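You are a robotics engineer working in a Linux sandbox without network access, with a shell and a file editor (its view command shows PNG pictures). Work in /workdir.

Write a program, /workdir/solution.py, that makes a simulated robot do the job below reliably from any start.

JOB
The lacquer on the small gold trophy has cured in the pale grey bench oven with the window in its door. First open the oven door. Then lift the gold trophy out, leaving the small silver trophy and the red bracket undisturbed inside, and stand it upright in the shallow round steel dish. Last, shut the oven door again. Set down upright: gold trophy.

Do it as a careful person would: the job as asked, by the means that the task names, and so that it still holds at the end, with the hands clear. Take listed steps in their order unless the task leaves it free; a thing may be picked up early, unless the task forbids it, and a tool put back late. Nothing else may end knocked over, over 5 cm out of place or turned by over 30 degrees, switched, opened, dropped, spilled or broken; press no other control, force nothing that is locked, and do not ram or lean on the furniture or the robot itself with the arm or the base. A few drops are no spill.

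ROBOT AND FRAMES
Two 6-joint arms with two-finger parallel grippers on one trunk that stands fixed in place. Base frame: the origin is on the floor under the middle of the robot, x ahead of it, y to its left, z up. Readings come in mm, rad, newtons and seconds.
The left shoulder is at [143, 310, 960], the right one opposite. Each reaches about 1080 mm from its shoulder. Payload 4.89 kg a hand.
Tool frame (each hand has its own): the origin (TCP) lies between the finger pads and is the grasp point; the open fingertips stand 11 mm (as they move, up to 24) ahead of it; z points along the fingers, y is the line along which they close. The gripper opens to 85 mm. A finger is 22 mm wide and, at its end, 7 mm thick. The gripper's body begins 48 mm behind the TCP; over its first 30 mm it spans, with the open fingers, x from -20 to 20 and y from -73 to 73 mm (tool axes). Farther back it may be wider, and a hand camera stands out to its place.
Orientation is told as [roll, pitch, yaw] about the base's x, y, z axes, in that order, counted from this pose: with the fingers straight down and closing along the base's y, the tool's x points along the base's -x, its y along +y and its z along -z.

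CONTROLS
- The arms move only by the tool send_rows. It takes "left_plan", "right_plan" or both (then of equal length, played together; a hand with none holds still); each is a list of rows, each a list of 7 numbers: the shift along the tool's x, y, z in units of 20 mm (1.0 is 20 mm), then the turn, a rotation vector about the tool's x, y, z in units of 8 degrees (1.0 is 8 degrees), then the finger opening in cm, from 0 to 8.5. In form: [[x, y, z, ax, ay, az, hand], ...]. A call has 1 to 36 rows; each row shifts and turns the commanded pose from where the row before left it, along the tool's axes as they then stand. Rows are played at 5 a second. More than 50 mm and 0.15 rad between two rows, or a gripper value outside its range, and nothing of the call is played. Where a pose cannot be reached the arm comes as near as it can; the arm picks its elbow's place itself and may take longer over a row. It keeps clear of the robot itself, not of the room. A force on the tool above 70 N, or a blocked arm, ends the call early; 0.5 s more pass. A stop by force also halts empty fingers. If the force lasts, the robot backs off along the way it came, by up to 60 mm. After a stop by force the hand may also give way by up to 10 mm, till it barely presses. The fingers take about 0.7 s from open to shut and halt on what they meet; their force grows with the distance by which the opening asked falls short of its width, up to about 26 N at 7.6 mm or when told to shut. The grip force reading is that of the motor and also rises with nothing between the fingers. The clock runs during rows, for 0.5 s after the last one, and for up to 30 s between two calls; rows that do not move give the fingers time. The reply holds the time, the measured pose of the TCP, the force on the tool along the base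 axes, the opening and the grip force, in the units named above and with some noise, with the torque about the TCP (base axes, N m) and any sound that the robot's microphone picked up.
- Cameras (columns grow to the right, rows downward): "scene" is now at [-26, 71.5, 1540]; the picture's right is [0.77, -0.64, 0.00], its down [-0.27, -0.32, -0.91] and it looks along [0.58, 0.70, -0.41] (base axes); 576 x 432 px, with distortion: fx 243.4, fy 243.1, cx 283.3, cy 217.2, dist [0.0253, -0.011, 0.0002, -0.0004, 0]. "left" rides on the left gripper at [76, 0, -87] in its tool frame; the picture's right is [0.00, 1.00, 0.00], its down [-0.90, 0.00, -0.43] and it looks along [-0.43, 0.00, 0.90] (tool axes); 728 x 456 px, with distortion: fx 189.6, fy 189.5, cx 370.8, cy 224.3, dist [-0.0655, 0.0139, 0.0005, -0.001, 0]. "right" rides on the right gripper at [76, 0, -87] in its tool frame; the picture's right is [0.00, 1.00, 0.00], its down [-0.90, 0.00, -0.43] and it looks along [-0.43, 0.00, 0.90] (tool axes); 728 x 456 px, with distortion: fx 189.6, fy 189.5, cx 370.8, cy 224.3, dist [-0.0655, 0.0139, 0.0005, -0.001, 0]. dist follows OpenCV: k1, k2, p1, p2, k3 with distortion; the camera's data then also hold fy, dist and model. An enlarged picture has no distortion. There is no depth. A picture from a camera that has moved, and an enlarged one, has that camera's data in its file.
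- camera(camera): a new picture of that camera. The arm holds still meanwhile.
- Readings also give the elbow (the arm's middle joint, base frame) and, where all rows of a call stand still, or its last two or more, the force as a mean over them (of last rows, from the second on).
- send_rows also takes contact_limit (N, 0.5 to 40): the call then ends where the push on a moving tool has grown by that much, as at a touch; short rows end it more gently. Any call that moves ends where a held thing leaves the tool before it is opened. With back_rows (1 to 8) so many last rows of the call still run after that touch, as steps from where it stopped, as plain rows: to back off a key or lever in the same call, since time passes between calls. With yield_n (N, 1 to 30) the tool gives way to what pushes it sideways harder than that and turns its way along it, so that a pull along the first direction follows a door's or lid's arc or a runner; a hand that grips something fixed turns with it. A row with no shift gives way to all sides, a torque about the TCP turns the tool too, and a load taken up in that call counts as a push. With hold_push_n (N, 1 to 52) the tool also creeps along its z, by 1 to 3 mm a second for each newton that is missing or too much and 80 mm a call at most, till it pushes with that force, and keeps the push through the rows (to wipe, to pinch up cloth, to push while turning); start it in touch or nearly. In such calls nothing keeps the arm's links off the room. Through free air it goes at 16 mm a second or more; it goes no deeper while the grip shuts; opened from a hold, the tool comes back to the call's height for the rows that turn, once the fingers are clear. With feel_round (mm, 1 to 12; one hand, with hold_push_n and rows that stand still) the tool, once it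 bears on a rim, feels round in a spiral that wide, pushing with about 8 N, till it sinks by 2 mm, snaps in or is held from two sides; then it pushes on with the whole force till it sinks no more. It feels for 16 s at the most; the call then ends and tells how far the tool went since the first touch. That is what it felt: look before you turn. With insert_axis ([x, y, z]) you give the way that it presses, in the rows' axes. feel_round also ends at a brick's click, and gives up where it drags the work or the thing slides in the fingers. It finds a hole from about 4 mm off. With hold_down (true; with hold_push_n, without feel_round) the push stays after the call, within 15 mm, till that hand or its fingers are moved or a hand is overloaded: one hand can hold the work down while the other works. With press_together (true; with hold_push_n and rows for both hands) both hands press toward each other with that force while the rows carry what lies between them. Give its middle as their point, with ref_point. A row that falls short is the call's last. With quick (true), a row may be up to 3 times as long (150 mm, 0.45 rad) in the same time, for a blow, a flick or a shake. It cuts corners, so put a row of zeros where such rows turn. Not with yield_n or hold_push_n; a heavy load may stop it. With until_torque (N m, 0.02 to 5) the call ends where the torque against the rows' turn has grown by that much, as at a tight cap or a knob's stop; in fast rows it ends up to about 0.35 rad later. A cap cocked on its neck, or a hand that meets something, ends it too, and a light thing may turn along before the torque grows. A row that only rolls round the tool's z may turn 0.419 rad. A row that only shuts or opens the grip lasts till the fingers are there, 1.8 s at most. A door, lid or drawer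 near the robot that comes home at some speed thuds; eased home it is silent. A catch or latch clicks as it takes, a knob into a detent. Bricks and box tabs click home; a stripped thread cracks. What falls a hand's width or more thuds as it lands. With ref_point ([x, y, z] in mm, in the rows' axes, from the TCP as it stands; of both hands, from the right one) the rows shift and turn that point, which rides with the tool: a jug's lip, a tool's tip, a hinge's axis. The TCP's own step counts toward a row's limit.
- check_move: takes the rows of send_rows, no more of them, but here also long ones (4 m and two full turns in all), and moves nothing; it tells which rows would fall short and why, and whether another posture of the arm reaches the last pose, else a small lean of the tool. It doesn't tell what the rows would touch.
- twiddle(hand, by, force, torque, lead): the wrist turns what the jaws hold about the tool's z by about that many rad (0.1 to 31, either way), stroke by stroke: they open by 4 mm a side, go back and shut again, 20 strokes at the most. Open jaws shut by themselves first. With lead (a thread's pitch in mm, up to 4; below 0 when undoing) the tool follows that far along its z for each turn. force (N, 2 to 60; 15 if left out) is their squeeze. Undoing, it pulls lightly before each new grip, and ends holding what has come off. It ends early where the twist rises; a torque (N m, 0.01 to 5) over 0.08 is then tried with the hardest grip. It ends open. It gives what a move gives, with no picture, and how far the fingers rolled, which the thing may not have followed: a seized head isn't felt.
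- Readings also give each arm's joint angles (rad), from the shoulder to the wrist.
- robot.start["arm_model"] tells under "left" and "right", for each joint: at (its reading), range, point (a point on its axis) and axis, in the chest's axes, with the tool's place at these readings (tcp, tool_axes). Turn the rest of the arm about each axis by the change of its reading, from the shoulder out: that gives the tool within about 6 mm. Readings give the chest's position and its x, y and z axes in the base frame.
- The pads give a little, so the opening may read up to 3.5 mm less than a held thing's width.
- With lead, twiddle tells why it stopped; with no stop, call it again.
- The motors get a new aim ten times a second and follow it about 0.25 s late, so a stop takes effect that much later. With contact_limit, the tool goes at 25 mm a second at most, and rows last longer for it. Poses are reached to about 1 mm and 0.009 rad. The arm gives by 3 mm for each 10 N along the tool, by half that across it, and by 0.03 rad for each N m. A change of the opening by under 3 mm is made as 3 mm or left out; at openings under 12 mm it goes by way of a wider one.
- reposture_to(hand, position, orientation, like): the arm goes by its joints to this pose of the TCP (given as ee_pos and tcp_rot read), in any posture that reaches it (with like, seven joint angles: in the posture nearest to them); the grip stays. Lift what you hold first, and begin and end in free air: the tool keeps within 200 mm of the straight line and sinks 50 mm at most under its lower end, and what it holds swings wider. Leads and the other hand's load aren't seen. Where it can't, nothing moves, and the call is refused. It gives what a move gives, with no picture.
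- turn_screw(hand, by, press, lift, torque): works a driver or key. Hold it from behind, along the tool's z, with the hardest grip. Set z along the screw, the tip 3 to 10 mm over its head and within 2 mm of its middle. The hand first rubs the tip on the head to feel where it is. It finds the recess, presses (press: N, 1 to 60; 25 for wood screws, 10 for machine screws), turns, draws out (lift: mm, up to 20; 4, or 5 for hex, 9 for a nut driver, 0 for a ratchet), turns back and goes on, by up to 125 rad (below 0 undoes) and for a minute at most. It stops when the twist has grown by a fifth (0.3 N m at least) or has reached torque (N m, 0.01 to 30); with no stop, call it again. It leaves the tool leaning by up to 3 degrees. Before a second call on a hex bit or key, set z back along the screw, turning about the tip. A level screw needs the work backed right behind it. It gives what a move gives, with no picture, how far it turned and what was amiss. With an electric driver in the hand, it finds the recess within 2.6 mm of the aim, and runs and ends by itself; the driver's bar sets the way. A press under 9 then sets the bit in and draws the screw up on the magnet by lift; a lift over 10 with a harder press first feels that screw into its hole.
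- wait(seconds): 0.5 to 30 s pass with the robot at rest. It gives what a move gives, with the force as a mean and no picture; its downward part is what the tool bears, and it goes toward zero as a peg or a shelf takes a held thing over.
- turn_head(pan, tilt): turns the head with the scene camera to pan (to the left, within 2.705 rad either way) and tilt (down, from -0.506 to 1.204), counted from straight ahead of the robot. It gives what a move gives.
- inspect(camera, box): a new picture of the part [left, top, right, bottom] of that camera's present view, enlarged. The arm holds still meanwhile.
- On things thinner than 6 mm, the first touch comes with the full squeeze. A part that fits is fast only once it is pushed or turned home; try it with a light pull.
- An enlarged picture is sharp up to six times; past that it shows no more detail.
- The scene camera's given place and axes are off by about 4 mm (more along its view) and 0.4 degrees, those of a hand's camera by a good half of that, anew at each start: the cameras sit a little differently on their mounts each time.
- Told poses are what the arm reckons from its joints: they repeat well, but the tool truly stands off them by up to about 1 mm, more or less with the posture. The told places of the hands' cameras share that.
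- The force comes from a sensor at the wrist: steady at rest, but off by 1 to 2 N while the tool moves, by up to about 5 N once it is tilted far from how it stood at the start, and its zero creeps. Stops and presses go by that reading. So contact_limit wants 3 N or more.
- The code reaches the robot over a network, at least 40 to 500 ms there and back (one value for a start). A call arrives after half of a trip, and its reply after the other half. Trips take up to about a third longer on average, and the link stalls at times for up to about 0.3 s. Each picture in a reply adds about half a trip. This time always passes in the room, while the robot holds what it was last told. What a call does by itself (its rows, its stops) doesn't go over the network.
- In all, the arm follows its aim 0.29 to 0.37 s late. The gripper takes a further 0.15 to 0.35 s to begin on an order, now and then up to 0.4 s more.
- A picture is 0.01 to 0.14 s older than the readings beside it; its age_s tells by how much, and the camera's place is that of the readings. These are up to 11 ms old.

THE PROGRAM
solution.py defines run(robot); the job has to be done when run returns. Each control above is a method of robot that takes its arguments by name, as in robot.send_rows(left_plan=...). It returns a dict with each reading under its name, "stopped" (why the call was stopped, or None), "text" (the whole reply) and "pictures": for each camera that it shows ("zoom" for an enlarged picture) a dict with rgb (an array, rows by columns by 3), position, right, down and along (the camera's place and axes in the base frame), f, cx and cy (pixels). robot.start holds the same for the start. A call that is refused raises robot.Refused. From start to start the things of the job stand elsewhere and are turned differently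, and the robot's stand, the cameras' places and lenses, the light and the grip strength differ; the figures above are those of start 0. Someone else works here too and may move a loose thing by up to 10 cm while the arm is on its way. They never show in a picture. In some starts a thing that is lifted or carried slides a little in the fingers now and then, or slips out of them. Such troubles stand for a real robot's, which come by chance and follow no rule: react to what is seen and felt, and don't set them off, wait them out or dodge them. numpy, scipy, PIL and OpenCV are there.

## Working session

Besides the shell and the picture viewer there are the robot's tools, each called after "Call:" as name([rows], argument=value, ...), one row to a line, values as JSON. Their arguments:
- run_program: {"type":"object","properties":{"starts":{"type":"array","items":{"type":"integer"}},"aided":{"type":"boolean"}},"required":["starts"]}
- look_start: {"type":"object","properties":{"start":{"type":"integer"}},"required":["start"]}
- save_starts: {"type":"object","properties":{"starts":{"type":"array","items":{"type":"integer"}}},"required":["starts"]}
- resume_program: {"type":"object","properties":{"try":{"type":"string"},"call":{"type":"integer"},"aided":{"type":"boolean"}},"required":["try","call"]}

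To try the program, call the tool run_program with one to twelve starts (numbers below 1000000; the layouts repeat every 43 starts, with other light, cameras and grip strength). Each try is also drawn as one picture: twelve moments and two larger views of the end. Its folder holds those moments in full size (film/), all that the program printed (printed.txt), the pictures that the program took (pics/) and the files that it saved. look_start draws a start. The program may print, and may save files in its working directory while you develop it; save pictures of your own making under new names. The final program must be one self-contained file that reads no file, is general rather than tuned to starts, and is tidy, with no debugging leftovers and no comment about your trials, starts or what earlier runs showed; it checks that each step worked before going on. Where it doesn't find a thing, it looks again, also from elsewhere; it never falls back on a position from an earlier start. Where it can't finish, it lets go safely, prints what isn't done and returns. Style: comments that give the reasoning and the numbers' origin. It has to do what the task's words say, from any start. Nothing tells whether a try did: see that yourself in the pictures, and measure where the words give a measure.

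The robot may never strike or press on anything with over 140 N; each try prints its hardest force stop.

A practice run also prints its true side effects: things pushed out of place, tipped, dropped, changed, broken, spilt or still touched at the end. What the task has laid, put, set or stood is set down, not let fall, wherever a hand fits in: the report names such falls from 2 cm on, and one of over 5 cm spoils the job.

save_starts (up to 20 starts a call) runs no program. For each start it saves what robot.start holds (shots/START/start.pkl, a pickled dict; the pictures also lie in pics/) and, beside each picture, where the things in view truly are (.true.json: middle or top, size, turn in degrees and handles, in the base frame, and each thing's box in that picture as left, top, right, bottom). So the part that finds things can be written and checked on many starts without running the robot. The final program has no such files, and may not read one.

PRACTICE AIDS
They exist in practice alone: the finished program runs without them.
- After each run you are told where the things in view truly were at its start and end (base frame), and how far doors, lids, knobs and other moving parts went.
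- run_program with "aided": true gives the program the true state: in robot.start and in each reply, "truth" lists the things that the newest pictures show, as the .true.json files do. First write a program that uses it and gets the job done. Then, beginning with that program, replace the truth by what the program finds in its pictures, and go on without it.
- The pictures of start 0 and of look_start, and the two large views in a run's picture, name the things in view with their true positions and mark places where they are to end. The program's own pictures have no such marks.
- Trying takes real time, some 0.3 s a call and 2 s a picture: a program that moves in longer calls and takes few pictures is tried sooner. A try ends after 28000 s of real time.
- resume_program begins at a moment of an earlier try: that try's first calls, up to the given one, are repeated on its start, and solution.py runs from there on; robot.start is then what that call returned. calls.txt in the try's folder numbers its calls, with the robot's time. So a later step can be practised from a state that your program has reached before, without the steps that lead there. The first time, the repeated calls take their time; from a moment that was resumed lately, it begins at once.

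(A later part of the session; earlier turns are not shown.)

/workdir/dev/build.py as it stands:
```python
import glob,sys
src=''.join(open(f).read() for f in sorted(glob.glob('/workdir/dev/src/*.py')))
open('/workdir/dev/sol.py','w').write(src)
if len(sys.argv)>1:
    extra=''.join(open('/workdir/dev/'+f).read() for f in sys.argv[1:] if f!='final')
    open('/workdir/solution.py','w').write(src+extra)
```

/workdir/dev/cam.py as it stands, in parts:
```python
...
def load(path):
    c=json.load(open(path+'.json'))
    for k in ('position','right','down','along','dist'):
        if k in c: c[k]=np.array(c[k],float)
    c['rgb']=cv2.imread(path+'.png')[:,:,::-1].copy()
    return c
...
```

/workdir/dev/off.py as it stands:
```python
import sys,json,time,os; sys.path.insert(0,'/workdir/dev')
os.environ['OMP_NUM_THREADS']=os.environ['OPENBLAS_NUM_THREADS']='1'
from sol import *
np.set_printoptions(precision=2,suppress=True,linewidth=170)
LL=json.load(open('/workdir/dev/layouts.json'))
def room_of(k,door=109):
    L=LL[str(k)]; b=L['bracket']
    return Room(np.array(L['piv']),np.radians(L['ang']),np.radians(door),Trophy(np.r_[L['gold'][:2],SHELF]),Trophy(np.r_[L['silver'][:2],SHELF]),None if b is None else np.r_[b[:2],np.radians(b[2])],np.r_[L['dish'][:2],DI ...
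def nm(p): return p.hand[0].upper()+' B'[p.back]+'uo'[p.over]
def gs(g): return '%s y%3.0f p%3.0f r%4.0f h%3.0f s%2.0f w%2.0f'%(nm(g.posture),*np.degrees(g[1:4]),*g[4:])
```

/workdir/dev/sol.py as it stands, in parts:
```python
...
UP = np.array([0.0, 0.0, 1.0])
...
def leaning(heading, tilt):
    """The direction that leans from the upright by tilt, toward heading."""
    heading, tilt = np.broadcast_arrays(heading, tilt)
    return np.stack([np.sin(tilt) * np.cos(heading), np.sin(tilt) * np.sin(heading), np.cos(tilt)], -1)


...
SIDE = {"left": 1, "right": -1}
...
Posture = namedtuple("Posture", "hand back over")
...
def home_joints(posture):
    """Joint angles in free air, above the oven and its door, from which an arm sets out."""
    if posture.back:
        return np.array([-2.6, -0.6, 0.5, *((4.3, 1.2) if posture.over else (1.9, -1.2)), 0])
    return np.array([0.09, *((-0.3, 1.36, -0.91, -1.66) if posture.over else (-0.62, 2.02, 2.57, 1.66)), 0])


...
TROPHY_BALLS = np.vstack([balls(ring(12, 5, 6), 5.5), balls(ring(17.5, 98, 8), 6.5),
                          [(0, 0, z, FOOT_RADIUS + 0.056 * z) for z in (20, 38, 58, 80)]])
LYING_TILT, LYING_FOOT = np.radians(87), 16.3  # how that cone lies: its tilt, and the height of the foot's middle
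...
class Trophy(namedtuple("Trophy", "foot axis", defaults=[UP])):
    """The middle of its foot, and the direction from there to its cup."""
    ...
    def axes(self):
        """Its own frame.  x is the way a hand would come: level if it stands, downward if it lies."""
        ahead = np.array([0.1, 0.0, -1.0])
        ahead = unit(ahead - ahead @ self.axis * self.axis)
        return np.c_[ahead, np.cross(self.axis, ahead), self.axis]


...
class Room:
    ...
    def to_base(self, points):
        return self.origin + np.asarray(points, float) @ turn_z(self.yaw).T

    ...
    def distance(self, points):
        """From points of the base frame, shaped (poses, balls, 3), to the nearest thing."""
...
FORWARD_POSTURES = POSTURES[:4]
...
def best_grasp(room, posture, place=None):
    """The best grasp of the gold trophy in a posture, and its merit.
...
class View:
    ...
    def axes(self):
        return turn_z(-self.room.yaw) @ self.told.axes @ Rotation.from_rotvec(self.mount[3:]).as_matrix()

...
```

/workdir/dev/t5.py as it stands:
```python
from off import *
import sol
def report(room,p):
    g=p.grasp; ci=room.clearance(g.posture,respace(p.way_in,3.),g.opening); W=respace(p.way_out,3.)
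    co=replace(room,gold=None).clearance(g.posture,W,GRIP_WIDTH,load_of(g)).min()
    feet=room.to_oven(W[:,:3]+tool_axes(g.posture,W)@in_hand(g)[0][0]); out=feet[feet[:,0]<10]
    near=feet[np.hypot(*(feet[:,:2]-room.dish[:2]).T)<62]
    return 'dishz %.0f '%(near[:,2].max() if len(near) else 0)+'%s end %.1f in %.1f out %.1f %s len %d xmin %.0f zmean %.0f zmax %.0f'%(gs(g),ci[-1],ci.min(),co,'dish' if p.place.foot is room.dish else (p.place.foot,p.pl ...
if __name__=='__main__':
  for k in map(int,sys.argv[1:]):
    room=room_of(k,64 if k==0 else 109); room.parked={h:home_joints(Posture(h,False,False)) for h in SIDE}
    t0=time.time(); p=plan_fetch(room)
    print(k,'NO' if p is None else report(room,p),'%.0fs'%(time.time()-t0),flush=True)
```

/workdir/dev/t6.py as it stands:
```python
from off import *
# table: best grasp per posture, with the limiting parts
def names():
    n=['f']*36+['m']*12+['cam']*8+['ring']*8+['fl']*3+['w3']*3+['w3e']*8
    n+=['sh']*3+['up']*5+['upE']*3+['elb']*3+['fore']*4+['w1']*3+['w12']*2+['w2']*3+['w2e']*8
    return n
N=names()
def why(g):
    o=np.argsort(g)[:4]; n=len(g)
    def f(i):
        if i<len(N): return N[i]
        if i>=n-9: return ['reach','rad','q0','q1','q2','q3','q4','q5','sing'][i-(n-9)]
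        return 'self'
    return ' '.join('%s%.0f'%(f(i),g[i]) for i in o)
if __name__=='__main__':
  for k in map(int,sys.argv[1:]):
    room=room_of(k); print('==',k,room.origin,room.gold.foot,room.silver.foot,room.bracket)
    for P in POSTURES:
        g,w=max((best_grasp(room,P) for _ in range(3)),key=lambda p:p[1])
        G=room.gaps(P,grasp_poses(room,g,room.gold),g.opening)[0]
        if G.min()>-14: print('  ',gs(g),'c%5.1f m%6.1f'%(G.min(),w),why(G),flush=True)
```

```bash
cd /workdir; d=$(ls -d runs/046*); cut -c1-170 $d/log.txt | grep -v -e "look " -e repo -e find_path -e fit_trophy -e spot_ -e find_dish -e "^>" | sed -n '95,260p' | grep -v "w 5[0-9]\.\|w 8[0-9]\.\|w 29.9\|w 6[0-9]\." ; cat $d/printed.txt | tail -20
```

```text
    fit_hold L u y  3 p -3 r   3 h 58 s 7 w56 plain 0.36 0.8s
<< check_hold cpu 1s L u y  3 p -3 r   3 h 58 s 7 w56 held [ -85.9 -423.9   52.7] ax[0.78 0.62 0.03] mid [ -45.3 -391.5   54.2] true [ -44. -390.   50.]
  #133 525s l send n36  [ -97.1 -308.2   71.5] F [0.7, 0.0, -3.4] w 36.3  
  #134 533s l send n36  [ -86.9 -252.2   80.1] F [-0.7, -0.7, -2.6] w 36.3  
  #135 539s l send n26  [ -73.6 -289.4   60.4] F [-0.1, 0.8, -2.6] w 36.3  
    fit_hold L u y  3 p -2 r   4 h 61 s11 w56 plain 0.33 0.8s
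<<< check_hold cpu 1s L u y  3 p -2 r   4 h 61 s11 w56 held [ -14.3 -288.5   45.9] ax[-1.00 -0.02 0.05] mid [ -66.2 -289.3   48.6] true [ -71. -289.   48.]
  #138 wait [-0.1, 0.8, -2.7] [2.2, -0.2, 1.8]
  #139 545s l send n27 cl3 [ -75.4 -289.7   31.5] F [0.0, -0.2, -3.0] w 36.3 STOP stopped in row 18 (left hand): the force on the tool changed by as much as was asked; th
  #140 546s l send n3  [ -75.4 -289.7   31.5] F [0.0, 0.1, -3.2] w 36.3  
  #141 wait [0.1, 0.1, -3.1] [2.2, -0.3, 1.7]
  #142 549s l send n15 cl5 [ -77.  -289.6   31. ] F [0.1, -0.5, -2.7] w 36.3 STOP stopped in row 5 (left hand): the force on the tool changed by as much as was asked; the
  #143 550s l send n3  [ -76.9 -289.7   31.2] F [0.1, -0.5, -2.9] w 36.3  
<< lower cpu 0s True
<< release cpu 0s None gold [ -17.5 -289.7   16.8] ax[-1.00 -0.00 0.05] true mid [ -74. -289.   19.]
<< search_bench cpu 5s True gold [ -23.2 -292.5   14.8] ax[-1.00 0.05 0.01] true mid [ -74. -289.   19.]
<< follow_dish cpu 0s False dish [ 101.9 -650.5    4. ] [array([ 101., -646.,   13.])]
< check_stood cpu 7s None gold [ -23.2 -292.5   14.8] ax[-1.00 0.05 0.01] true mid [ -74. -289.   19.]
OPTION L u y  0 p  0 r 180 h 62 s11 w83
    plan_fetch PLAN L u y  0 p  0 r 180 h 62 s11 w83 [ -18.1 -380.    16.3] ax[-1.00 0.00 0.05] 60.2s
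<< check_gold cpu 0s None gold [ -23.1 -292.5   15. ] ax[-1.00 0.05 0.01] true mid [ -74. -289.   19.]
<< check_gold cpu 0s None gold [ -23.6 -291.9   17.2] ax[-1.00 0.02 0.01] true mid [ -74. -289.   19.]
<< check_gold cpu 0s None gold [ -23.7 -292.5   16.6] ax[-1.00 0.03 0.02] true mid [ -74. -289.   19.]
  #171 642s l send n3  [ -85.2 -290.3   28.5] F [-0.7, 0.4, 1.3] w 37.5  
  #172 644s l send n6 cl9 [ -84.5 -290.4   46.2] F [0.0, 0.1, -3.2] w 37.5  
  #173 646s l send n5  [ -84.4 -290.5   60.2] F [0.1, -0.2, -3.1] w 37.5  
    fit_hold L u y  0 p -3 r 180 h 61 s 7 w83 plain 0.33 0.7s
<< check_hold cpu 1s L u y  0 p -3 r 180 h 61 s 7 w83 held [ -23.5 -292.    55.7] ax[-1.00 0.02 -0.03] mid [ -75.5 -290.7   54. ] true [ -74. -291.   51.]
  #176 651s l send n11  [ -78.3 -379.4   58.4] F [0.6, 0.2, -3.0] w 37.5  
    fit_hold L u y  0 p  1 r 179 h 61 s 6 w83 plain 0.34 0.8s
<<< check_hold cpu 1s L u y  0 p  1 r 179 h 61 s 6 w83 held [ -18.4 -380.7   45.5] ax[-0.99 0.02 0.12] mid [ -70.  -379.6   51.7] true [ -68. -379.   48.]
  #179 654s l send n3  [ -78.7 -379.6   57.7] F [0.7, 0.3, -2.8] w 37.5  
    fit_hold L u y  0 p -3 r 179 h 61 s 7 w83 plain 0.29 0.8s
<<< check_hold cpu 1s L u y  0 p -3 r 179 h 61 s 7 w83 held [ -17.6 -379.4   52.2] ax[-1.00 -0.00 -0.02] mid [ -69.6 -379.6   51. ] true [ -68. -379.   48.]
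  #182 657s l send n3  [ -78.3 -380.1   58.9] F [0.2, 0.6, -3.2] w 37.5  
    fit_hold L u y  0 p -0 r 181 h 61 s 7 w83 plain 0.31 0.7s
<<< check_hold cpu 1s L u y  0 p -0 r 181 h 61 s 7 w83 held [ -18.  -378.1   46.3] ax[-0.99 -0.03 0.10] mid [ -69.8 -379.8   51.3] true [ -68. -380.   49.]
  #185 wait [0.3, 0.8, -3.1] [1.9, -0.1, 1.6]
  #186 662s l send n28 cl3 [ -77.4 -379.9   30.9] F [0.5, 0.1, -2.6] w 37.5 STOP stopped in row 14 (left hand): the force on the tool changed by as much as was asked; the
  #187 664s l send n3  [ -78.5 -380.1   31.2] F [0.7, 0.4, -2.9] w 37.5  
  #188 wait [0.7, 0.3, -2.9] [1.7, -0.2, 1.9]
  #189 667s l send n19 cl5 [ -79.3 -380.3   28. ] F [0.4, 0.4, -1.3] w 37.5 STOP stopped in row 8 (left hand): the force on the tool changed by as much as was asked; the 
  #190 668s l send n3  [ -79.4 -380.3   28.1] F [0.5, 0.5, -2.5] w 37.5  
<< lower cpu 0s True
<< release cpu 0s None gold [ -18.6 -380.4   18.4] ax[-1.00 0.00 0.05] true mid [ -69. -380.   19.]
<< search_bench cpu 4s True gold [ -18.4 -382.1   15.8] ax[-1.00 0.03 -0.01] true mid [ -69. -380.   19.]
<< follow_dish cpu 0s True dish [ 103.5 -650.9    4. ] [array([ 101., -646.,   13.])]
< check_stood cpu 5s None gold [ -18.4 -382.1   15.8] ax[-1.00 0.03 -0.01] true mid [ -69. -380.   19.]
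OPTION L u y  0 p -0 r-180 h 60 s10 w73
    plan_fetch PLAN L u y  0 p -0 r-180 h 60 s10 w73 [ -18.1 -290.    16.3] ax[-1.00 0.00 0.05] 38.4s
  #209 738s l send n3  [-304.5   61.8  470.3] F [-2.5, -1.1, -0.4] w 72.9  
  #210 743s l send n17  [-157.5 -258.9  204.3] F [-0.9, 0.6, -0.7] w 72.9  
<< check_gold cpu 0s None gold [ -18.5 -383.1   16.5] ax[-1.00 0.04 -0.01] true mid [ -69. -380.   19.]
  #212 746s l send n4  [-122.9 -327.3  140.2] F [0.2, 0.4, -0.3] w 72.9  
<< check_gold cpu 0s None gold [ -18.8 -382.6   16.3] ax[-1.00 0.02 0.02] true mid [ -69. -380.   19.]
  #214 748s l send n4  [ -95.2 -375.1   87.9] F [-0.6, -0.8, -1.0] w 72.9  
<< check_gold cpu 0s None gold [ -19.1 -384.1   18.6] ax[-1.00 0.03 0.02] true mid [ -69. -380.   19.]
  #216 751s l send n5  [ -78.7 -382.5   29.9] F [-0.4, 0.7, -0.4] w 72.9  
  #217 753s l send n3  [ -78.7 -382.3   30. ] F [-1.3, 0.4, 0.3] w 37.5  
  #218 755s l send n5 cl9 [ -78.7 -382.    44.5] F [0.2, 0.5, -2.8] w 37.5  
  #219 756s l send n6  [ -78.1 -382.5   61.7] F [-0.4, 0.4, 9.4] w 0.0 STOP stopped in row 5 (left hand): the held thing left the tool; the commanded pose is now the meas
  #220 758s l send n3  [ -78.1 -382.5   61.7] F [-0.2, 0.5, 9.5] w 0.0  
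< pick_up TROUBLE the gold trophy slipped out of the fingers
  #221 760s l send n25  [-113.7 -342.4  104.5] F [0.0, -0.3, 0.1] w 0.0 STOP stopped in row 3 (left hand): the held thing left the tool; the commanded pose is now the mea
  #222 766s l send n23  [-304.9   61.1  470.9] F [-2.5, -2.1, -0.5] w 0.0  
< search_bench cpu 5s True gold [ -26.  -379.5   16.2] ax[-1.00 0.03 -0.00] true mid [ -77. -378.   19.]
OPTION L u y  0 p -0 r  -1 h 59 s10 w85
    plan_fetch PLAN L u y  0 p -0 r  -1 h 59 s10 w85 [ -18.1 -290.    16.3] ax[-1.00 0.00 0.05] 42.2s
<< check_gold cpu 0s None gold [ -25.9 -379.5   15.4] ax[-1.00 0.02 0.01] true mid [ -77. -378.   19.]
<< check_gold cpu 0s None gold [ -24.9 -379.8   13.6] ax[-1.00 0.02 0.04] true mid [ -77. -378.   19.]
<< check_gold cpu 0s None gold [ -24.7 -379.7   13.7] ax[-1.00 0.02 0.04] true mid [ -77. -378.   19.]
  #246 842s l send n3  [ -83.6 -378.6   26.5] F [-0.7, 0.7, -0.1] w 36.8  
  #247 844s l send n7 cl9 [ -85.5 -378.6   46.8] F [-0.4, 0.7, -3.0] w 36.8  
  #248 846s l send n4  [ -86.3 -378.7   59.5] F [-0.3, -0.1, -0.2] w 30.4  
    fit_hold L u y  0 p  2 r  -0 h 65 s13 w85 plain 0.20 0.7s
<< check_hold cpu 1s L u y  0 p  2 r  -0 h 65 s13 w85 held [ -22.1 -378.4   41.4] ax[-1.00 -0.00 0.08] mid [ -74.  -378.6   45.5] true [ -88. -378.   19.]
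  #251 850s l send n12  [-104.3 -360.9   70.8] F [-0.4, 0.5, -0.1] w 0.0 STOP stopped in row 4 (left hand): the held thing left the tool; the commanded pose is now the me
  #252 851s l send n3  [-104.3 -360.9   70.7] F [-0.5, 0.3, 0.1] w 0.0  
<< carry TROUBLE the gold trophy slipped out of the fingers
< put_down TROUBLE the gold trophy slipped out of the fingers
  #253 858s l send n29  [-304.9   62.4  469.2] F [-2.0, -1.5, -0.2] w 0.0  
< search_bench cpu 5s True gold [ -42.5 -376.6   15.4] ax[-1.00 0.01 0.01] true mid [ -93. -376.   19.]
OPTION R o y -0 p 15 r  -1 h 63 s12 w60
    plan_fetch PLAN R o y -0 p 15 r  -1 h 63 s12 w60 [ 101.9 -650.8    4. ] 31.7s
<< check_gold cpu 0s None gold [ -42.6 -376.6   15.4] ax[-1.00 0.00 0.01] true mid [ -93. -376.   19.]
<< check_gold TROUBLE the gold trophy is no longer where it was
< pick_up TROUBLE the gold trophy is no longer where it was
< search_bench cpu 5s True gold [ -42.1 -375.8   13.3] ax[-1.00 -0.00 0.02] true mid [ -93. -376.   19.]
OPTION L u y  0 p  1 r   0 h 61 s11 w80
    plan_fetch PLAN L u y  0 p  1 r   0 h 61 s11 w80 [ -18.1 -290.    16.3] ax[-1.00 0.00 0.05] 53.0s
<< check_gold cpu 0s None gold [ -42.2 -376.4   14.5] ax[-1.00 -0.00 0.02] true mid [ -93. -376.   19.]
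<< check_gold cpu 0s None gold [ -41.8 -376.2   14.4] ax[-1.00 -0.01 0.02] true mid [ -93. -376.   19.]
<< check_gold cpu 0s None gold [ -40.9 -376.3   13.6] ax[-1.00 -0.00 0.03] true mid [ -93. -376.   19.]
  #295 1015s l send n3  [-101.8 -376.1   27.4] F [0.0, 0.0, 0.1] w 37.3  
  #296 1016s l send n6 cl9 [-101.8 -376.4   44.7] F [0.8, 0.8, -2.4] w 37.3  
  #297 1018s l send n5  [-101.4 -376.6   58.9] F [0.2, 1.0, -2.8] w 37.3  
    fit_hold L u y  0 p  2 r   1 h 62 s 8 w80 plain 0.35 0.5s
<< check_hold cpu 1s L u y  0 p  2 r   1 h 62 s 8 w80 held [ -39.6 -374.8   48. ] ax[-1.00 -0.03 0.05] mid [ -91.5 -376.3   50.8] true [ -93. -376.   51.]
  #300 1024s l send n11  [ -80.1 -289.2   59.2] F [0.5, 0.8, -2.3] w 36.3  
    fit_hold L u y  0 p  3 r   2 h 58 s 9 w80 plain 0.39 0.7s
<<< check_hold cpu 1s L u y  0 p  3 r   2 h 58 s 9 w80 held [ -21.9 -288.2   46.2] ax[-1.00 -0.02 0.06] mid [ -73.8 -289.1   49.5] true [ -76. -289.   49.]
  #303 wait [0.6, 0.6, -2.5] [2.1, -0.1, 1.9]
  #304 1029s l send n27 cl3 [ -76.2 -290.1   31.6] F [0.1, 0.3, -2.2] w 36.3 STOP stopped in row 14 (left hand): the force on the tool changed by as much as was asked; th
  #305 1030s l send n3  [ -76.2 -290.1   31.7] F [-0.3, 0.2, -2.3] w 36.3  
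  #306 wait [-0.2, 0.1, -2.3] [2.0, 0.0, 2.0]
  #307 1034s l send n17 cl5 [ -76.1 -290.2   28.6] F [0.4, 0.4, -1.6] w 36.3 STOP stopped in row 8 (left hand): the force on the tool changed by as much as was asked; the
  #308 1035s l send n3  [ -76.1 -290.3   28.7] F [0.2, 0.4, -2.4] w 36.3  
<< lower cpu 0s True
<< release cpu 0s None gold [ -17.7 -290.2   16.4] ax[-1.00 -0.00 0.05] true mid [ -72. -290.   19.]
Looking again: the gold trophy is no longer where it was.
Looking again: the gold trophy is no longer where it was.
Looking again: the gold trophy slipped out of the fingers.
Looking again: the gold trophy is no longer where it was.
Looking again: the gold trophy slipped out of the fingers.
Looking again: the gold trophy slipped out of the fingers.
Looking again: the gold trophy is no longer where it was.
NOT DONE: a, because too many tries went wrong.
NOT DONE: b, because the gold trophy is in the door's way.
```

```bash
cd /workdir; cat > dev/s1.py <<'E'
from off import *
import sol
rng=np.random.default_rng(int(sys.argv[1]))
out=[]
for k in range(int(sys.argv[1]),43,2):
    if k in (21,26,36): continue
    r=room_of(k); r.gold=None
    r.parked={h:home_joints(Posture(h,False,False)) for h in SIDE}
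    row=[]
    for hd in np.arange(6)*np.pi/3+rng.uniform(0,1):
        for _ in range(200):
            mid=np.array([rng.uniform(-140,10),rng.uniform(-560,-120),0]); ax=leaning(hd,LYING_TILT)
            t=Trophy(mid+LYING_FOOT*UP-52*ax*(1,1,0),ax)
            pts=r.to_base(t.foot+TROPHY_BALLS[:,:3]@t.axes.T)
            if (r.distance(pts[None])[0]-TROPHY_BALLS[:,3]).min()>-2.5: break
        rr=replace(r,gold=t)
        f=[best_grasp(rr,p,Trophy(r.dish)) for p in FORWARD_POSTURES]
        g,m=max(f,key=lambda x:x[1])
        row.append('%4.0f:%5.1f %s'%(np.degrees(hd),max(m,-99),nm(g.posture).replace(' ','')))
        out.append((k,t.foot.tolist(),t.axis.tolist(),m))
    print('%2d'%k,r.dish[:2].round(),' '.join(row),flush=True)
json.dump(out,open('/tmp/s1_%s.json'%sys.argv[1],'w'))
E
cd dev; python3 build.py; (ulimit -v 1400000; timeout 550 python3 s1.py 0 > /tmp/a.txt 2>&1 & timeout 550 python3 s1.py 1 > /tmp/b.txt 2>&1; wait); cat /tmp/a.txt /tmp/b.txt
```

```text
 0 [ -71. -480.]   36:-18.7 Lu   96:-24.4 Lo  156: -5.7 Lu  216: -8.4 Lu  276: -6.4 Lu  336:-25.1 Ru
 2 [ -72. -475.]    0: -5.8 Ru   60: -5.8 Ru  120: -5.8 Ru  180: -5.7 Ru  240: -5.8 Ru  300: -5.8 Ru
 4 [ -75. -495.]   14:-10.2 Ru   74: -5.8 Ru  134: -5.8 Ru  194: -5.9 Ru  254: -5.8 Ru  314:-12.7 Ru
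 6 [   0. -638.]   17:-13.5 Ru   77: -9.2 Ru  137: -7.8 Ru  197: -5.7 Ru  257: -5.9 Ru  317:-20.8 Ru
 8 [  15. -675.]    5:-10.8 Ru   65: -6.4 Ru  125: -6.4 Ru  185: -5.7 Ru  245: -6.4 Ru  305:-12.0 Ru
10 [-100. -482.]   18: -6.3 Ru   78: -5.8 Ru  138: -5.8 Ru  198: -5.7 Lu  258: -5.9 Ru  318:-26.6 Ru
12 [ 106. -587.]   57:-23.4 Ro  117: -6.8 Ru  177: -5.9 Ru  237: -5.9 Ru  297:-19.7 Ru  357:-19.9 Ru
14 [  78. -586.]   30: -6.7 Ru   90: -6.7 Ru  150: -6.6 Ru  210: -5.9 Ru  270: -5.9 Ru  330: -7.2 Ru
16 [ -97. -543.]   34: -8.0 Ru   94: -5.8 Ru  154: -5.8 Ru  214: -6.7 Ru  274: -5.8 Ru  334:-12.6 Ru
18 [ -86. -465.]   16: -7.2 Ru   76: -5.8 Ru  136: -5.8 Ru  196: -5.7 Ru  256: -5.8 Ru  316: -6.0 Ru
20 [-101. -444.]   24: -5.8 Ru   84:-18.6 Ru  144: -5.9 Ru  204: -5.7 Ru  264:-11.6 Ru  324: -5.8 Ru
22 [ -63. -453.]   10: -5.8 Ru   70: -9.3 Ru  130: -5.9 Ru  190: -5.8 Ru  250: -5.8 Ru  310: -5.9 Ru
24 [  -4. -589.]   39: -6.7 Ru   99: -6.1 Ru  159: -5.9 Ru  219: -5.9 Ru  279: -5.9 Ru  339: -6.1 Ru
28 [-111. -414.]   44:-23.0 Lu  104:-36.1 Ru  164: -5.7 Lu  224: -5.7 Ru  284: -5.8 Ru  344: -6.6 Ru
30 [ -93. -605.]   29:-11.0 Ru   89: -5.8 Ru  149: -5.8 Ru  209: -5.9 Ru  269: -5.8 Ru  329:-18.4 Ru
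32 [ -50. -678.]   21: -5.8 Ru   81: -8.5 Ru  141: -5.8 Ru  201: -5.8 Ro  261: -6.6 Ru  321: -9.2 Ru
34 [ -82. -307.]   25:-10.9 Ru   85:-13.5 Ru  145: -5.8 Ru  205: -5.7 Ru  265: -5.8 Ru  325:-11.1 Ru
38 [ -66. -706.]   19: -5.8 Ru   79: -5.8 Ru  139: -5.8 Ru  199: -5.7 Ru  259: -5.8 Ru  319: -6.0 Ru
40 [ -85. -462.]    4:-11.2 Ru   64: -8.3 Ru  124: -6.2 Ru  184: -5.7 Lu  244: -5.8 Ru  304: -9.9 Ru
42 [-108. -680.]   11: -6.0 Ru   71: -5.8 Ru  131: -5.7 Ru  191: -5.7 Ru  251: -5.7 Ru  311: -6.0 Ru
 1 [  20. -605.]   29: -6.5 Ru   89:-32.9 Ro  149: -6.4 Ru  209: -5.7 Ru  269: -6.8 Ru  329:-47.7 Ru
 3 [ -96. -652.]   49: -5.8 Ru  109: -5.8 Ru  169: -5.8 Ru  229: -5.8 Ru  289: -5.8 Ru  349: -9.2 Ru
 5 [ 109. -625.]   53:-45.0 Ru  113: -6.8 Ru  173: -5.7 Ru  233: -6.2 Ru  293: -7.0 Ru  353:-79.0 Ro
 7 [ -42. -419.]   47:-50.4 Ru  107: -6.1 Ru  167: -5.9 Ro  227: -6.1 Ru  287: -6.1 Ru  347: -6.1 Ru
 9 [ -49. -588.]   30:-10.9 Ru   90: -5.8 Ru  150: -5.7 Ru  210: -5.7 Ru  270: -5.8 Ru  330:-10.1 Ru
11 [ -25. -709.]   14: -6.0 Ru   74: -5.8 Ru  134: -7.3 Ru  194: -5.7 Ru  254: -5.8 Ru  314: -5.8 Ru
13 [-100. -577.]   46: -6.0 Lu  106: -5.9 Lu  166: -5.7 Lu  226: -5.9 Lu  286: -5.9 Lu  346: -7.3 Lu
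15 [ -38. -495.]   51: -5.9 Ru  111: -5.8 Ru  171: -5.8 Ru  231: -5.8 Ru  291:-10.8 Ru  351: -5.8 Ru
17 [ -32. -699.]   57: -5.8 Ru  117: -5.8 Ru  177: -5.7 Ru  237: -5.8 Ru  297: -7.4 Ru  357: -5.8 Ru
19 [ -40. -751.]   42: -5.8 Ru  102: -5.8 Ru  162: -5.7 Ru  222: -5.7 Ru  282: -5.8 Ru  342: -5.8 Ru
23 [  90. -648.]   53:-10.7 Ru  113: -7.0 Ru  173: -5.9 Ru  233: -6.7 Ru  293: -6.2 Ru  353:-43.5 Ro
25 [ -90. -410.]   48: -5.8 Ru  108: -5.8 Ru  168: -5.7 Ru  228: -5.8 Ru  288: -5.8 Ru  348: -6.2 Ru
27 [ -78. -723.]   13:-14.3 Ru   73: -5.8 Ru  133: -7.4 Ru  193: -5.7 Ru  253: -5.8 Ru  313: -5.8 Ru
29 [ -73. -620.]    1: -5.9 Ru   61: -5.8 Ru  121: -5.8 Ru  181: -5.7 Ru  241: -5.8 Ru  301: -6.1 Ru
31 [ -10. -738.]   10: -6.5 Ru   70: -5.8 Ru  130:-12.9 Ru  190: -5.7 Ru  250: -5.8 Ru  310: -5.8 Ru
33 [ -87. -735.]   30: -8.3 Ru   90: -5.8 Ru  150: -5.7 Ru  210: -5.7 Ru  270:-28.2 Ro  330: -5.7 Ru
35 [ -27. -771.]    7: -7.5 Ru   67: -5.8 Ru  127: -5.8 Ru  187: -5.7 Ru  247: -5.8 Ru  307: -5.8 Ru
37 [ -50. -526.]   33:-15.3 Ru   93: -5.8 Ru  153: -5.7 Ru  213:-11.3 Ru  273: -5.8 Ru  333: -5.9 Ru
39 [ 109. -586.]   49: -6.8 Ru  109: -9.1 Ru  169: -5.7 Ru  229: -6.2 Ru  289: -6.2 Ru  349:-17.9 Ru
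41 [ 101. -646.]   10: -9.5 Ru   70:-14.3 Ru  130: -7.0 Ru  190: -5.9 Ru  250: -6.7 Ru  310:-23.7 Ro
```

```bash
cd /workdir; grep -l meta.pkl dev/*.py; cat dev/t11.py | head -50; cat dev/data.py | head -50; ls runs/046_start41/pics | head; grep -l "search_bench" runs/*/log.txt | tr '\n' ' '
```

```text
dev/data.py
dev/g12.py
dev/g13.py
dev/keep_solution.py
dev/logged.py
dev/nd.py
dev/ov.py
dev/vz.py
from t6 import *
import t5
rng=np.random.default_rng(int(sys.argv[1]))
def lying(room):
    while True:
        mid=np.array([rng.uniform(-170,60),rng.uniform(min(room.dish[1]-60,-450),-60),0]); ax=leaning(rng.uniform(0,6.28),LYING_TILT)
        t=Trophy(mid+LYING_FOOT*UP-52*ax*(1,1,0),ax); B=t.foot+TROPHY_BALLS[:,:3]@t.axes.T
        d=replace(room,gold=None).distance(room.to_base(B+3*UP)[None])[0]-TROPHY_BALLS[:,3]
        if d.min()>0: return t
for _ in range(int(sys.argv[2])):
    k=int(rng.choice([k for k in range(33) if k not in(21,26)]))
    room=room_of(k,64 if k==0 else 109); room.parked={h:home_joints(Posture(h,False,False)) for h in SIDE}
    room.gold=lying(room); t0=time.time(); p=plan_fetch(room)
    print(k,room.gold.middle[:2].round(),'%4.0f'%np.degrees(np.arctan2(*room.gold.axis[1::-1])),'dish',room.dish[:2].round(),'NO' if p is None else '%s room %.1f %s'%(gs(p.grasp),p.room,'dish' if p.place.foot is room.dish else ('stand' if p.place.stands else 'LAY')),'%.0fs'%(time.time()-t0),flush=True)
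import sys,json,glob,pickle,os; sys.path.insert(0,'/workdir/dev')
os.environ['OMP_NUM_THREADS']=os.environ['OPENBLAS_NUM_THREADS']='1'
import numpy as np, cv2
np.set_printoptions(precision=2,suppress=True,linewidth=190)
RUNS=sorted(glob.glob('/workdir/runs/02[789]_*'),key=lambda d:int(d.split('start')[1]))
def pic(f):
    p=json.load(open(f[:-4]+'.json')); p['rgb']=cv2.imread(f)[...,::-1].copy(); return p
def looks(d,tags=None):
    M=pickle.load(open(d+'/meta.pkl','rb')); F=sorted(glob.glob(d+'/pics/*_zoom.png'))
    out=[]
    for m,f in zip(M,F):
        if tags is None or m['tag'] in tags:
            m['file']=f; m['pic']=pic(f); out.append(m)
    return out
def rz(a):
    c,s=np.cos(a),np.sin(a); return np.array([[c,-s,0],[s,c,0],[0,0,1.]])
def ortho(m,o,u,v,nu,nv,res=0.5):
    """picture on the plane o+a*u+b*v of the oven frame"""
    p=m['pic']; a,b=np.meshgrid(np.arange(0,nu,res),np.arange(0,nv,res))
    P=m['origin']+(np.array(o)+a[...,None]*np.array(u)+b[...,None]*np.array(v))@rz(m['yaw']).T
    L=(P-p['position'])@np.c_[p['right'],p['down'],p['along']]
    px=(p['f']*L[...,:2]/np.maximum(L[...,2:],1)+[p['cx'],p['cy']]).astype(np.float32)
    return cv2.remap(p['rgb'],px[...,0],px[...,1],cv2.INTER_LINEAR)
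076_scene.json
076_scene.png
077_left.json
077_left.png
078_right.json
078_right.png
085_zoom.json
085_zoom.png
087_zoom.json
087_zoom.png
runs/032_start59/log.txt runs/032_start7/log.txt runs/033_start18/log.txt runs/033_start2/log.txt runs/033_start28/log.txt runs/033_start8/log.txt runs/035_start1/log.txt runs/035_start24/log.txt runs/035_start27/log.txt runs/035_start3/log.txt runs/035_start30/log.txt runs/035_start31/log.txt runs/035_start32/log.txt runs/038_start18/log.txt runs/046_start41/log.txt 
```

```bash
cd /workdir; cat dev/nd.py; echo ------; cat dev/vz.py; python3 - <<'E'
import pickle,glob
for d in sorted(glob.glob('runs/03[2358]_*')+glob.glob('runs/046*')):
    try: M=pickle.load(open(d+'/meta.pkl','rb'))
    except Exception as e: continue
    n=sum('search_bench' in m['tag'] for m in M)
    if n: print(d,len(M),n,len(glob.glob(d+'/pics/*_zoom.png')),list(M[0].keys()))
m=[m for m in M if 'gold' in m['truth']][3]; print(m['truth']['gold'])
E
```

```text
# pictures of runs made with the full job (031 on)
import os; os.environ['OMP_NUM_THREADS']=os.environ['OPENBLAS_NUM_THREADS']='1'
from vz import *
def shots(d):
    M=pickle.load(open(d+'/meta.pkl','rb')); F=sorted(glob.glob(d+'/pics/*_zoom.png'),key=lambda f:int(os.path.basename(f).split('_')[0]))
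    assert len(M)==len(F),(d,len(M),len(F))
    for m,f in zip(M,F): m['file']=f; m['stack']=m['tag']; m['tag']=m['stack'][-1] if m['stack'] else ''
    return M
def room_at(m):
    r=dict(m['room'])
    for k in('gold','silver'):
        if r[k] is not None: r[k]=Trophy(*r[k])
    return Room(**r)
def view(m,room=None,mounts=None,oven=True):
    m=dict(m); m['pic']=pic(m['file']); return view_of(m,mounts or m['mounts'],room or room_at(m),oven)
def runs(*pats): return [d for p in pats for d in sorted(glob.glob('/workdir/runs/'+p)) if os.path.exists(d+'/meta.pkl')]
------
from data import *
from sol import *
import time
def undist(p):
    K=np.array([[p['f'],0,p['cx']],[0,p['fy'],p['cy']],[0,0,1]]); q=dict(p); q['rgb']=cv2.undistort(p['rgb'],K,np.array(p['dist'])); del q['dist']; return q
def view_of(m,mounts,room,oven=True):
    room.door=m['door']; v=View(m['camera'],m['pic'],mounts[m['camera']],room); v.m=m
    B=np.vstack([robot_balls(h,m['joints'][h],m['width'][h]) for h in SIDE]); B[:,:3]=room.to_oven(B[:,:3]); B[:,3]+=3 if m['camera']!='scene' else 10
    v=v.behind(B)
    if oven: v.mind_oven()
    return v
def finger_views(d,mounts,room):
    out=[]
    for h in SIDE:
        p=undist(pic(d+'/pics/000_%s.png'%h)); v=View(h,p,mounts[h],room)
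        m=pickle.load(open(d+'/meta.pkl','rb')); z=[(a,f) for a,f in zip(m,sorted(glob.glob(d+'/pics/*_zoom.json'))) if a['camera']==h]
        if not z: continue
        a,f=z[0]; j=json.load(open(f)); P0,A=a['tool'][h]; Rc=A.T@np.c_[j['right'],j['down'],j['along']]; t=A.T@(j['position']-P0)
        A=v.told.axes@Rc.T; out.append((v,v.told.position-A@t,A))
    return out
def pixels(v,P):
    L=(P-v.eye)@v.axes; return v.told.centre+v.told.focal*L[...,:2]/np.maximum(L[...,2:],1e-3)
def show(v,pts=None,gain=1.0):
    im=np.clip(255*(v.rgb[...,::-1]/255*gain)**0.7,0,255).astype(np.uint8).copy()
    if pts is not None:
        pts=pts.reshape(-1,3); ok=v.sample(pts)[1]
        for k,p in enumerate(pixels(v,pts)):
            if np.abs(p).max()<5000: cv2.circle(im,(int(p[0]*16),int(p[1]*16)),24,(0,255,0) if ok[k] else (0,0,255),-1,cv2.LINE_AA,4)
    cv2.putText(im,v.m['file'].split('runs/')[1].replace('/pics/',' ')[:-9]+' '+v.m['tag'],(3,14),0,0.5,(0,255,255),1)
    return im
def sheet(ims,cols,w):
    from mont import mont
    mont(ims,cols,'/workdir/dev/v.png',(w,int(w*456/728)))
def fitted(d):
    o,y,mounts=pickle.load(open('/workdir/dev/fits.pkl','rb'))[d]; return Room(o,y),mounts
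def true_foot(room,t): return room.to_oven([*t['centre'][:2],t['foot_top_z'][0]])
if __name__=='__main__':
    ALL={}
    for d in RUNS:
        M=looks(d,['shut']); m=dict(M[0]); m['pic']=undist(pic(sorted(glob.glob(d+'/pics/00[1-9]_scene.png'))[0]))
        mounts={c:np.zeros(6) for c in('scene','left','right')}; room=Room(np.zeros(3),0.); t=time.time()
        x=spot_oven(view_of(m,mounts,room,False)); T=Room(m['origin'],m['yaw']); room.origin,room.yaw=x[:3],x[3]
        err=lambda: '%s %5.2f'%(T.to_oven(room.to_base([0,-180,0]))-[0,-180,0],np.degrees(room.yaw-T.yaw))
        print(d[-2:],err(),'%.1fs'%(time.time()-t),end=' | '); FV=finger_views(d,mounts,room)
        V=[view_of(M[0],mounts,room)]; q=fit_oven(room,mounts,V,FV,(20,12,7,5)); print('%.2f'%q,end=' | ')
        V+=[view_of(m,mounts,room) for m in M[1:]]; q=fit_oven(room,mounts,V,FV,(14,9,6,4)); print(err(),'%.2f'%q,end=' | ')
        V+=[view_of(m,mounts,room) for m in looks(d,['front','inside'])]; q=fit_oven(room,mounts,V,FV,(9,6,4)); print(err(),'%.2f'%q); ALL[d]=(room.origin,room.yaw,mounts)
    pickle.dump(ALL,open('fits.pkl','wb'))
runs/032_start59 33 6 33 ['n', 'camera', 'tag', 'door', 'joints', 'width', 'tool', 'truth', 'origin', 'yaw', 'mounts', 'room', 'hold']
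runs/032_start7 41 6 41 ['n', 'camera', 'tag', 'door', 'joints', 'width', 'tool', 'truth', 'origin', 'yaw', 'mounts', 'room', 'hold']
runs/033_start18 33 6 33 ['n', 'camera', 'tag', 'door', 'joints', 'width', 'tool', 'truth', 'origin', 'yaw', 'mounts', 'room', 'hold']
runs/033_start28 69 12 69 ['n', 'camera', 'tag', 'door', 'joints', 'width', 'tool', 'truth', 'origin', 'yaw', 'mounts', 'room', 'hold']
runs/033_start8 45 12 45 ['n', 'camera', 'tag', 'door', 'joints', 'width', 'tool', 'truth', 'origin', 'yaw', 'mounts', 'room', 'hold']
runs/035_start1 43 12 43 ['n', 'camera', 'tag', 'door', 'joints', 'width', 'tool', 'truth', 'origin', 'yaw', 'mounts', 'room', 'hold']
runs/035_start24 39 6 39 ['n', 'camera', 'tag', 'door', 'joints', 'width', 'tool', 'truth', 'origin', 'yaw', 'mounts', 'room', 'hold']
runs/035_start27 47 12 47 ['n', 'camera', 'tag', 'door', 'joints', 'width', 'tool', 'truth', 'origin', 'yaw', 'mounts', 'room', 'hold']
runs/035_start3 63 18 63 ['n', 'camera', 'tag', 'door', 'joints', 'width', 'tool', 'truth', 'origin', 'yaw', 'mounts', 'room', 'hold']
runs/035_start30 65 18 65 ['n', 'camera', 'tag', 'door', 'joints', 'width', 'tool', 'truth', 'origin', 'yaw', 'mounts', 'room', 'hold']
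runs/035_start31 55 12 55 ['n', 'camera', 'tag', 'door', 'joints', 'width', 'tool', 'truth', 'origin', 'yaw', 'mounts', 'room', 'hold']
runs/035_start32 43 6 43 ['n', 'camera', 'tag', 'door', 'joints', 'width', 'tool', 'truth', 'origin', 'yaw', 'mounts', 'room', 'hold']
runs/038_start18 38 6 38 ['n', 'camera', 'tag', 'door', 'joints', 'width', 'tool', 'truth', 'origin', 'yaw', 'mounts', 'room', 'hold']
runs/046_start41 126 66 126 ['n', 'camera', 'tag', 'door', 'joints', 'width', 'tool', 'truth', 'origin', 'yaw', 'mounts', 'room', 'hold']
{'name': 'trophy', 'centre': [742.0, -60.0, 943.0], 'size': [43.0, 43.0, 104.0], 'yaw': -97.0, 'tilt': 55, 'foot_top_z': [896.0, 991.0]}
```

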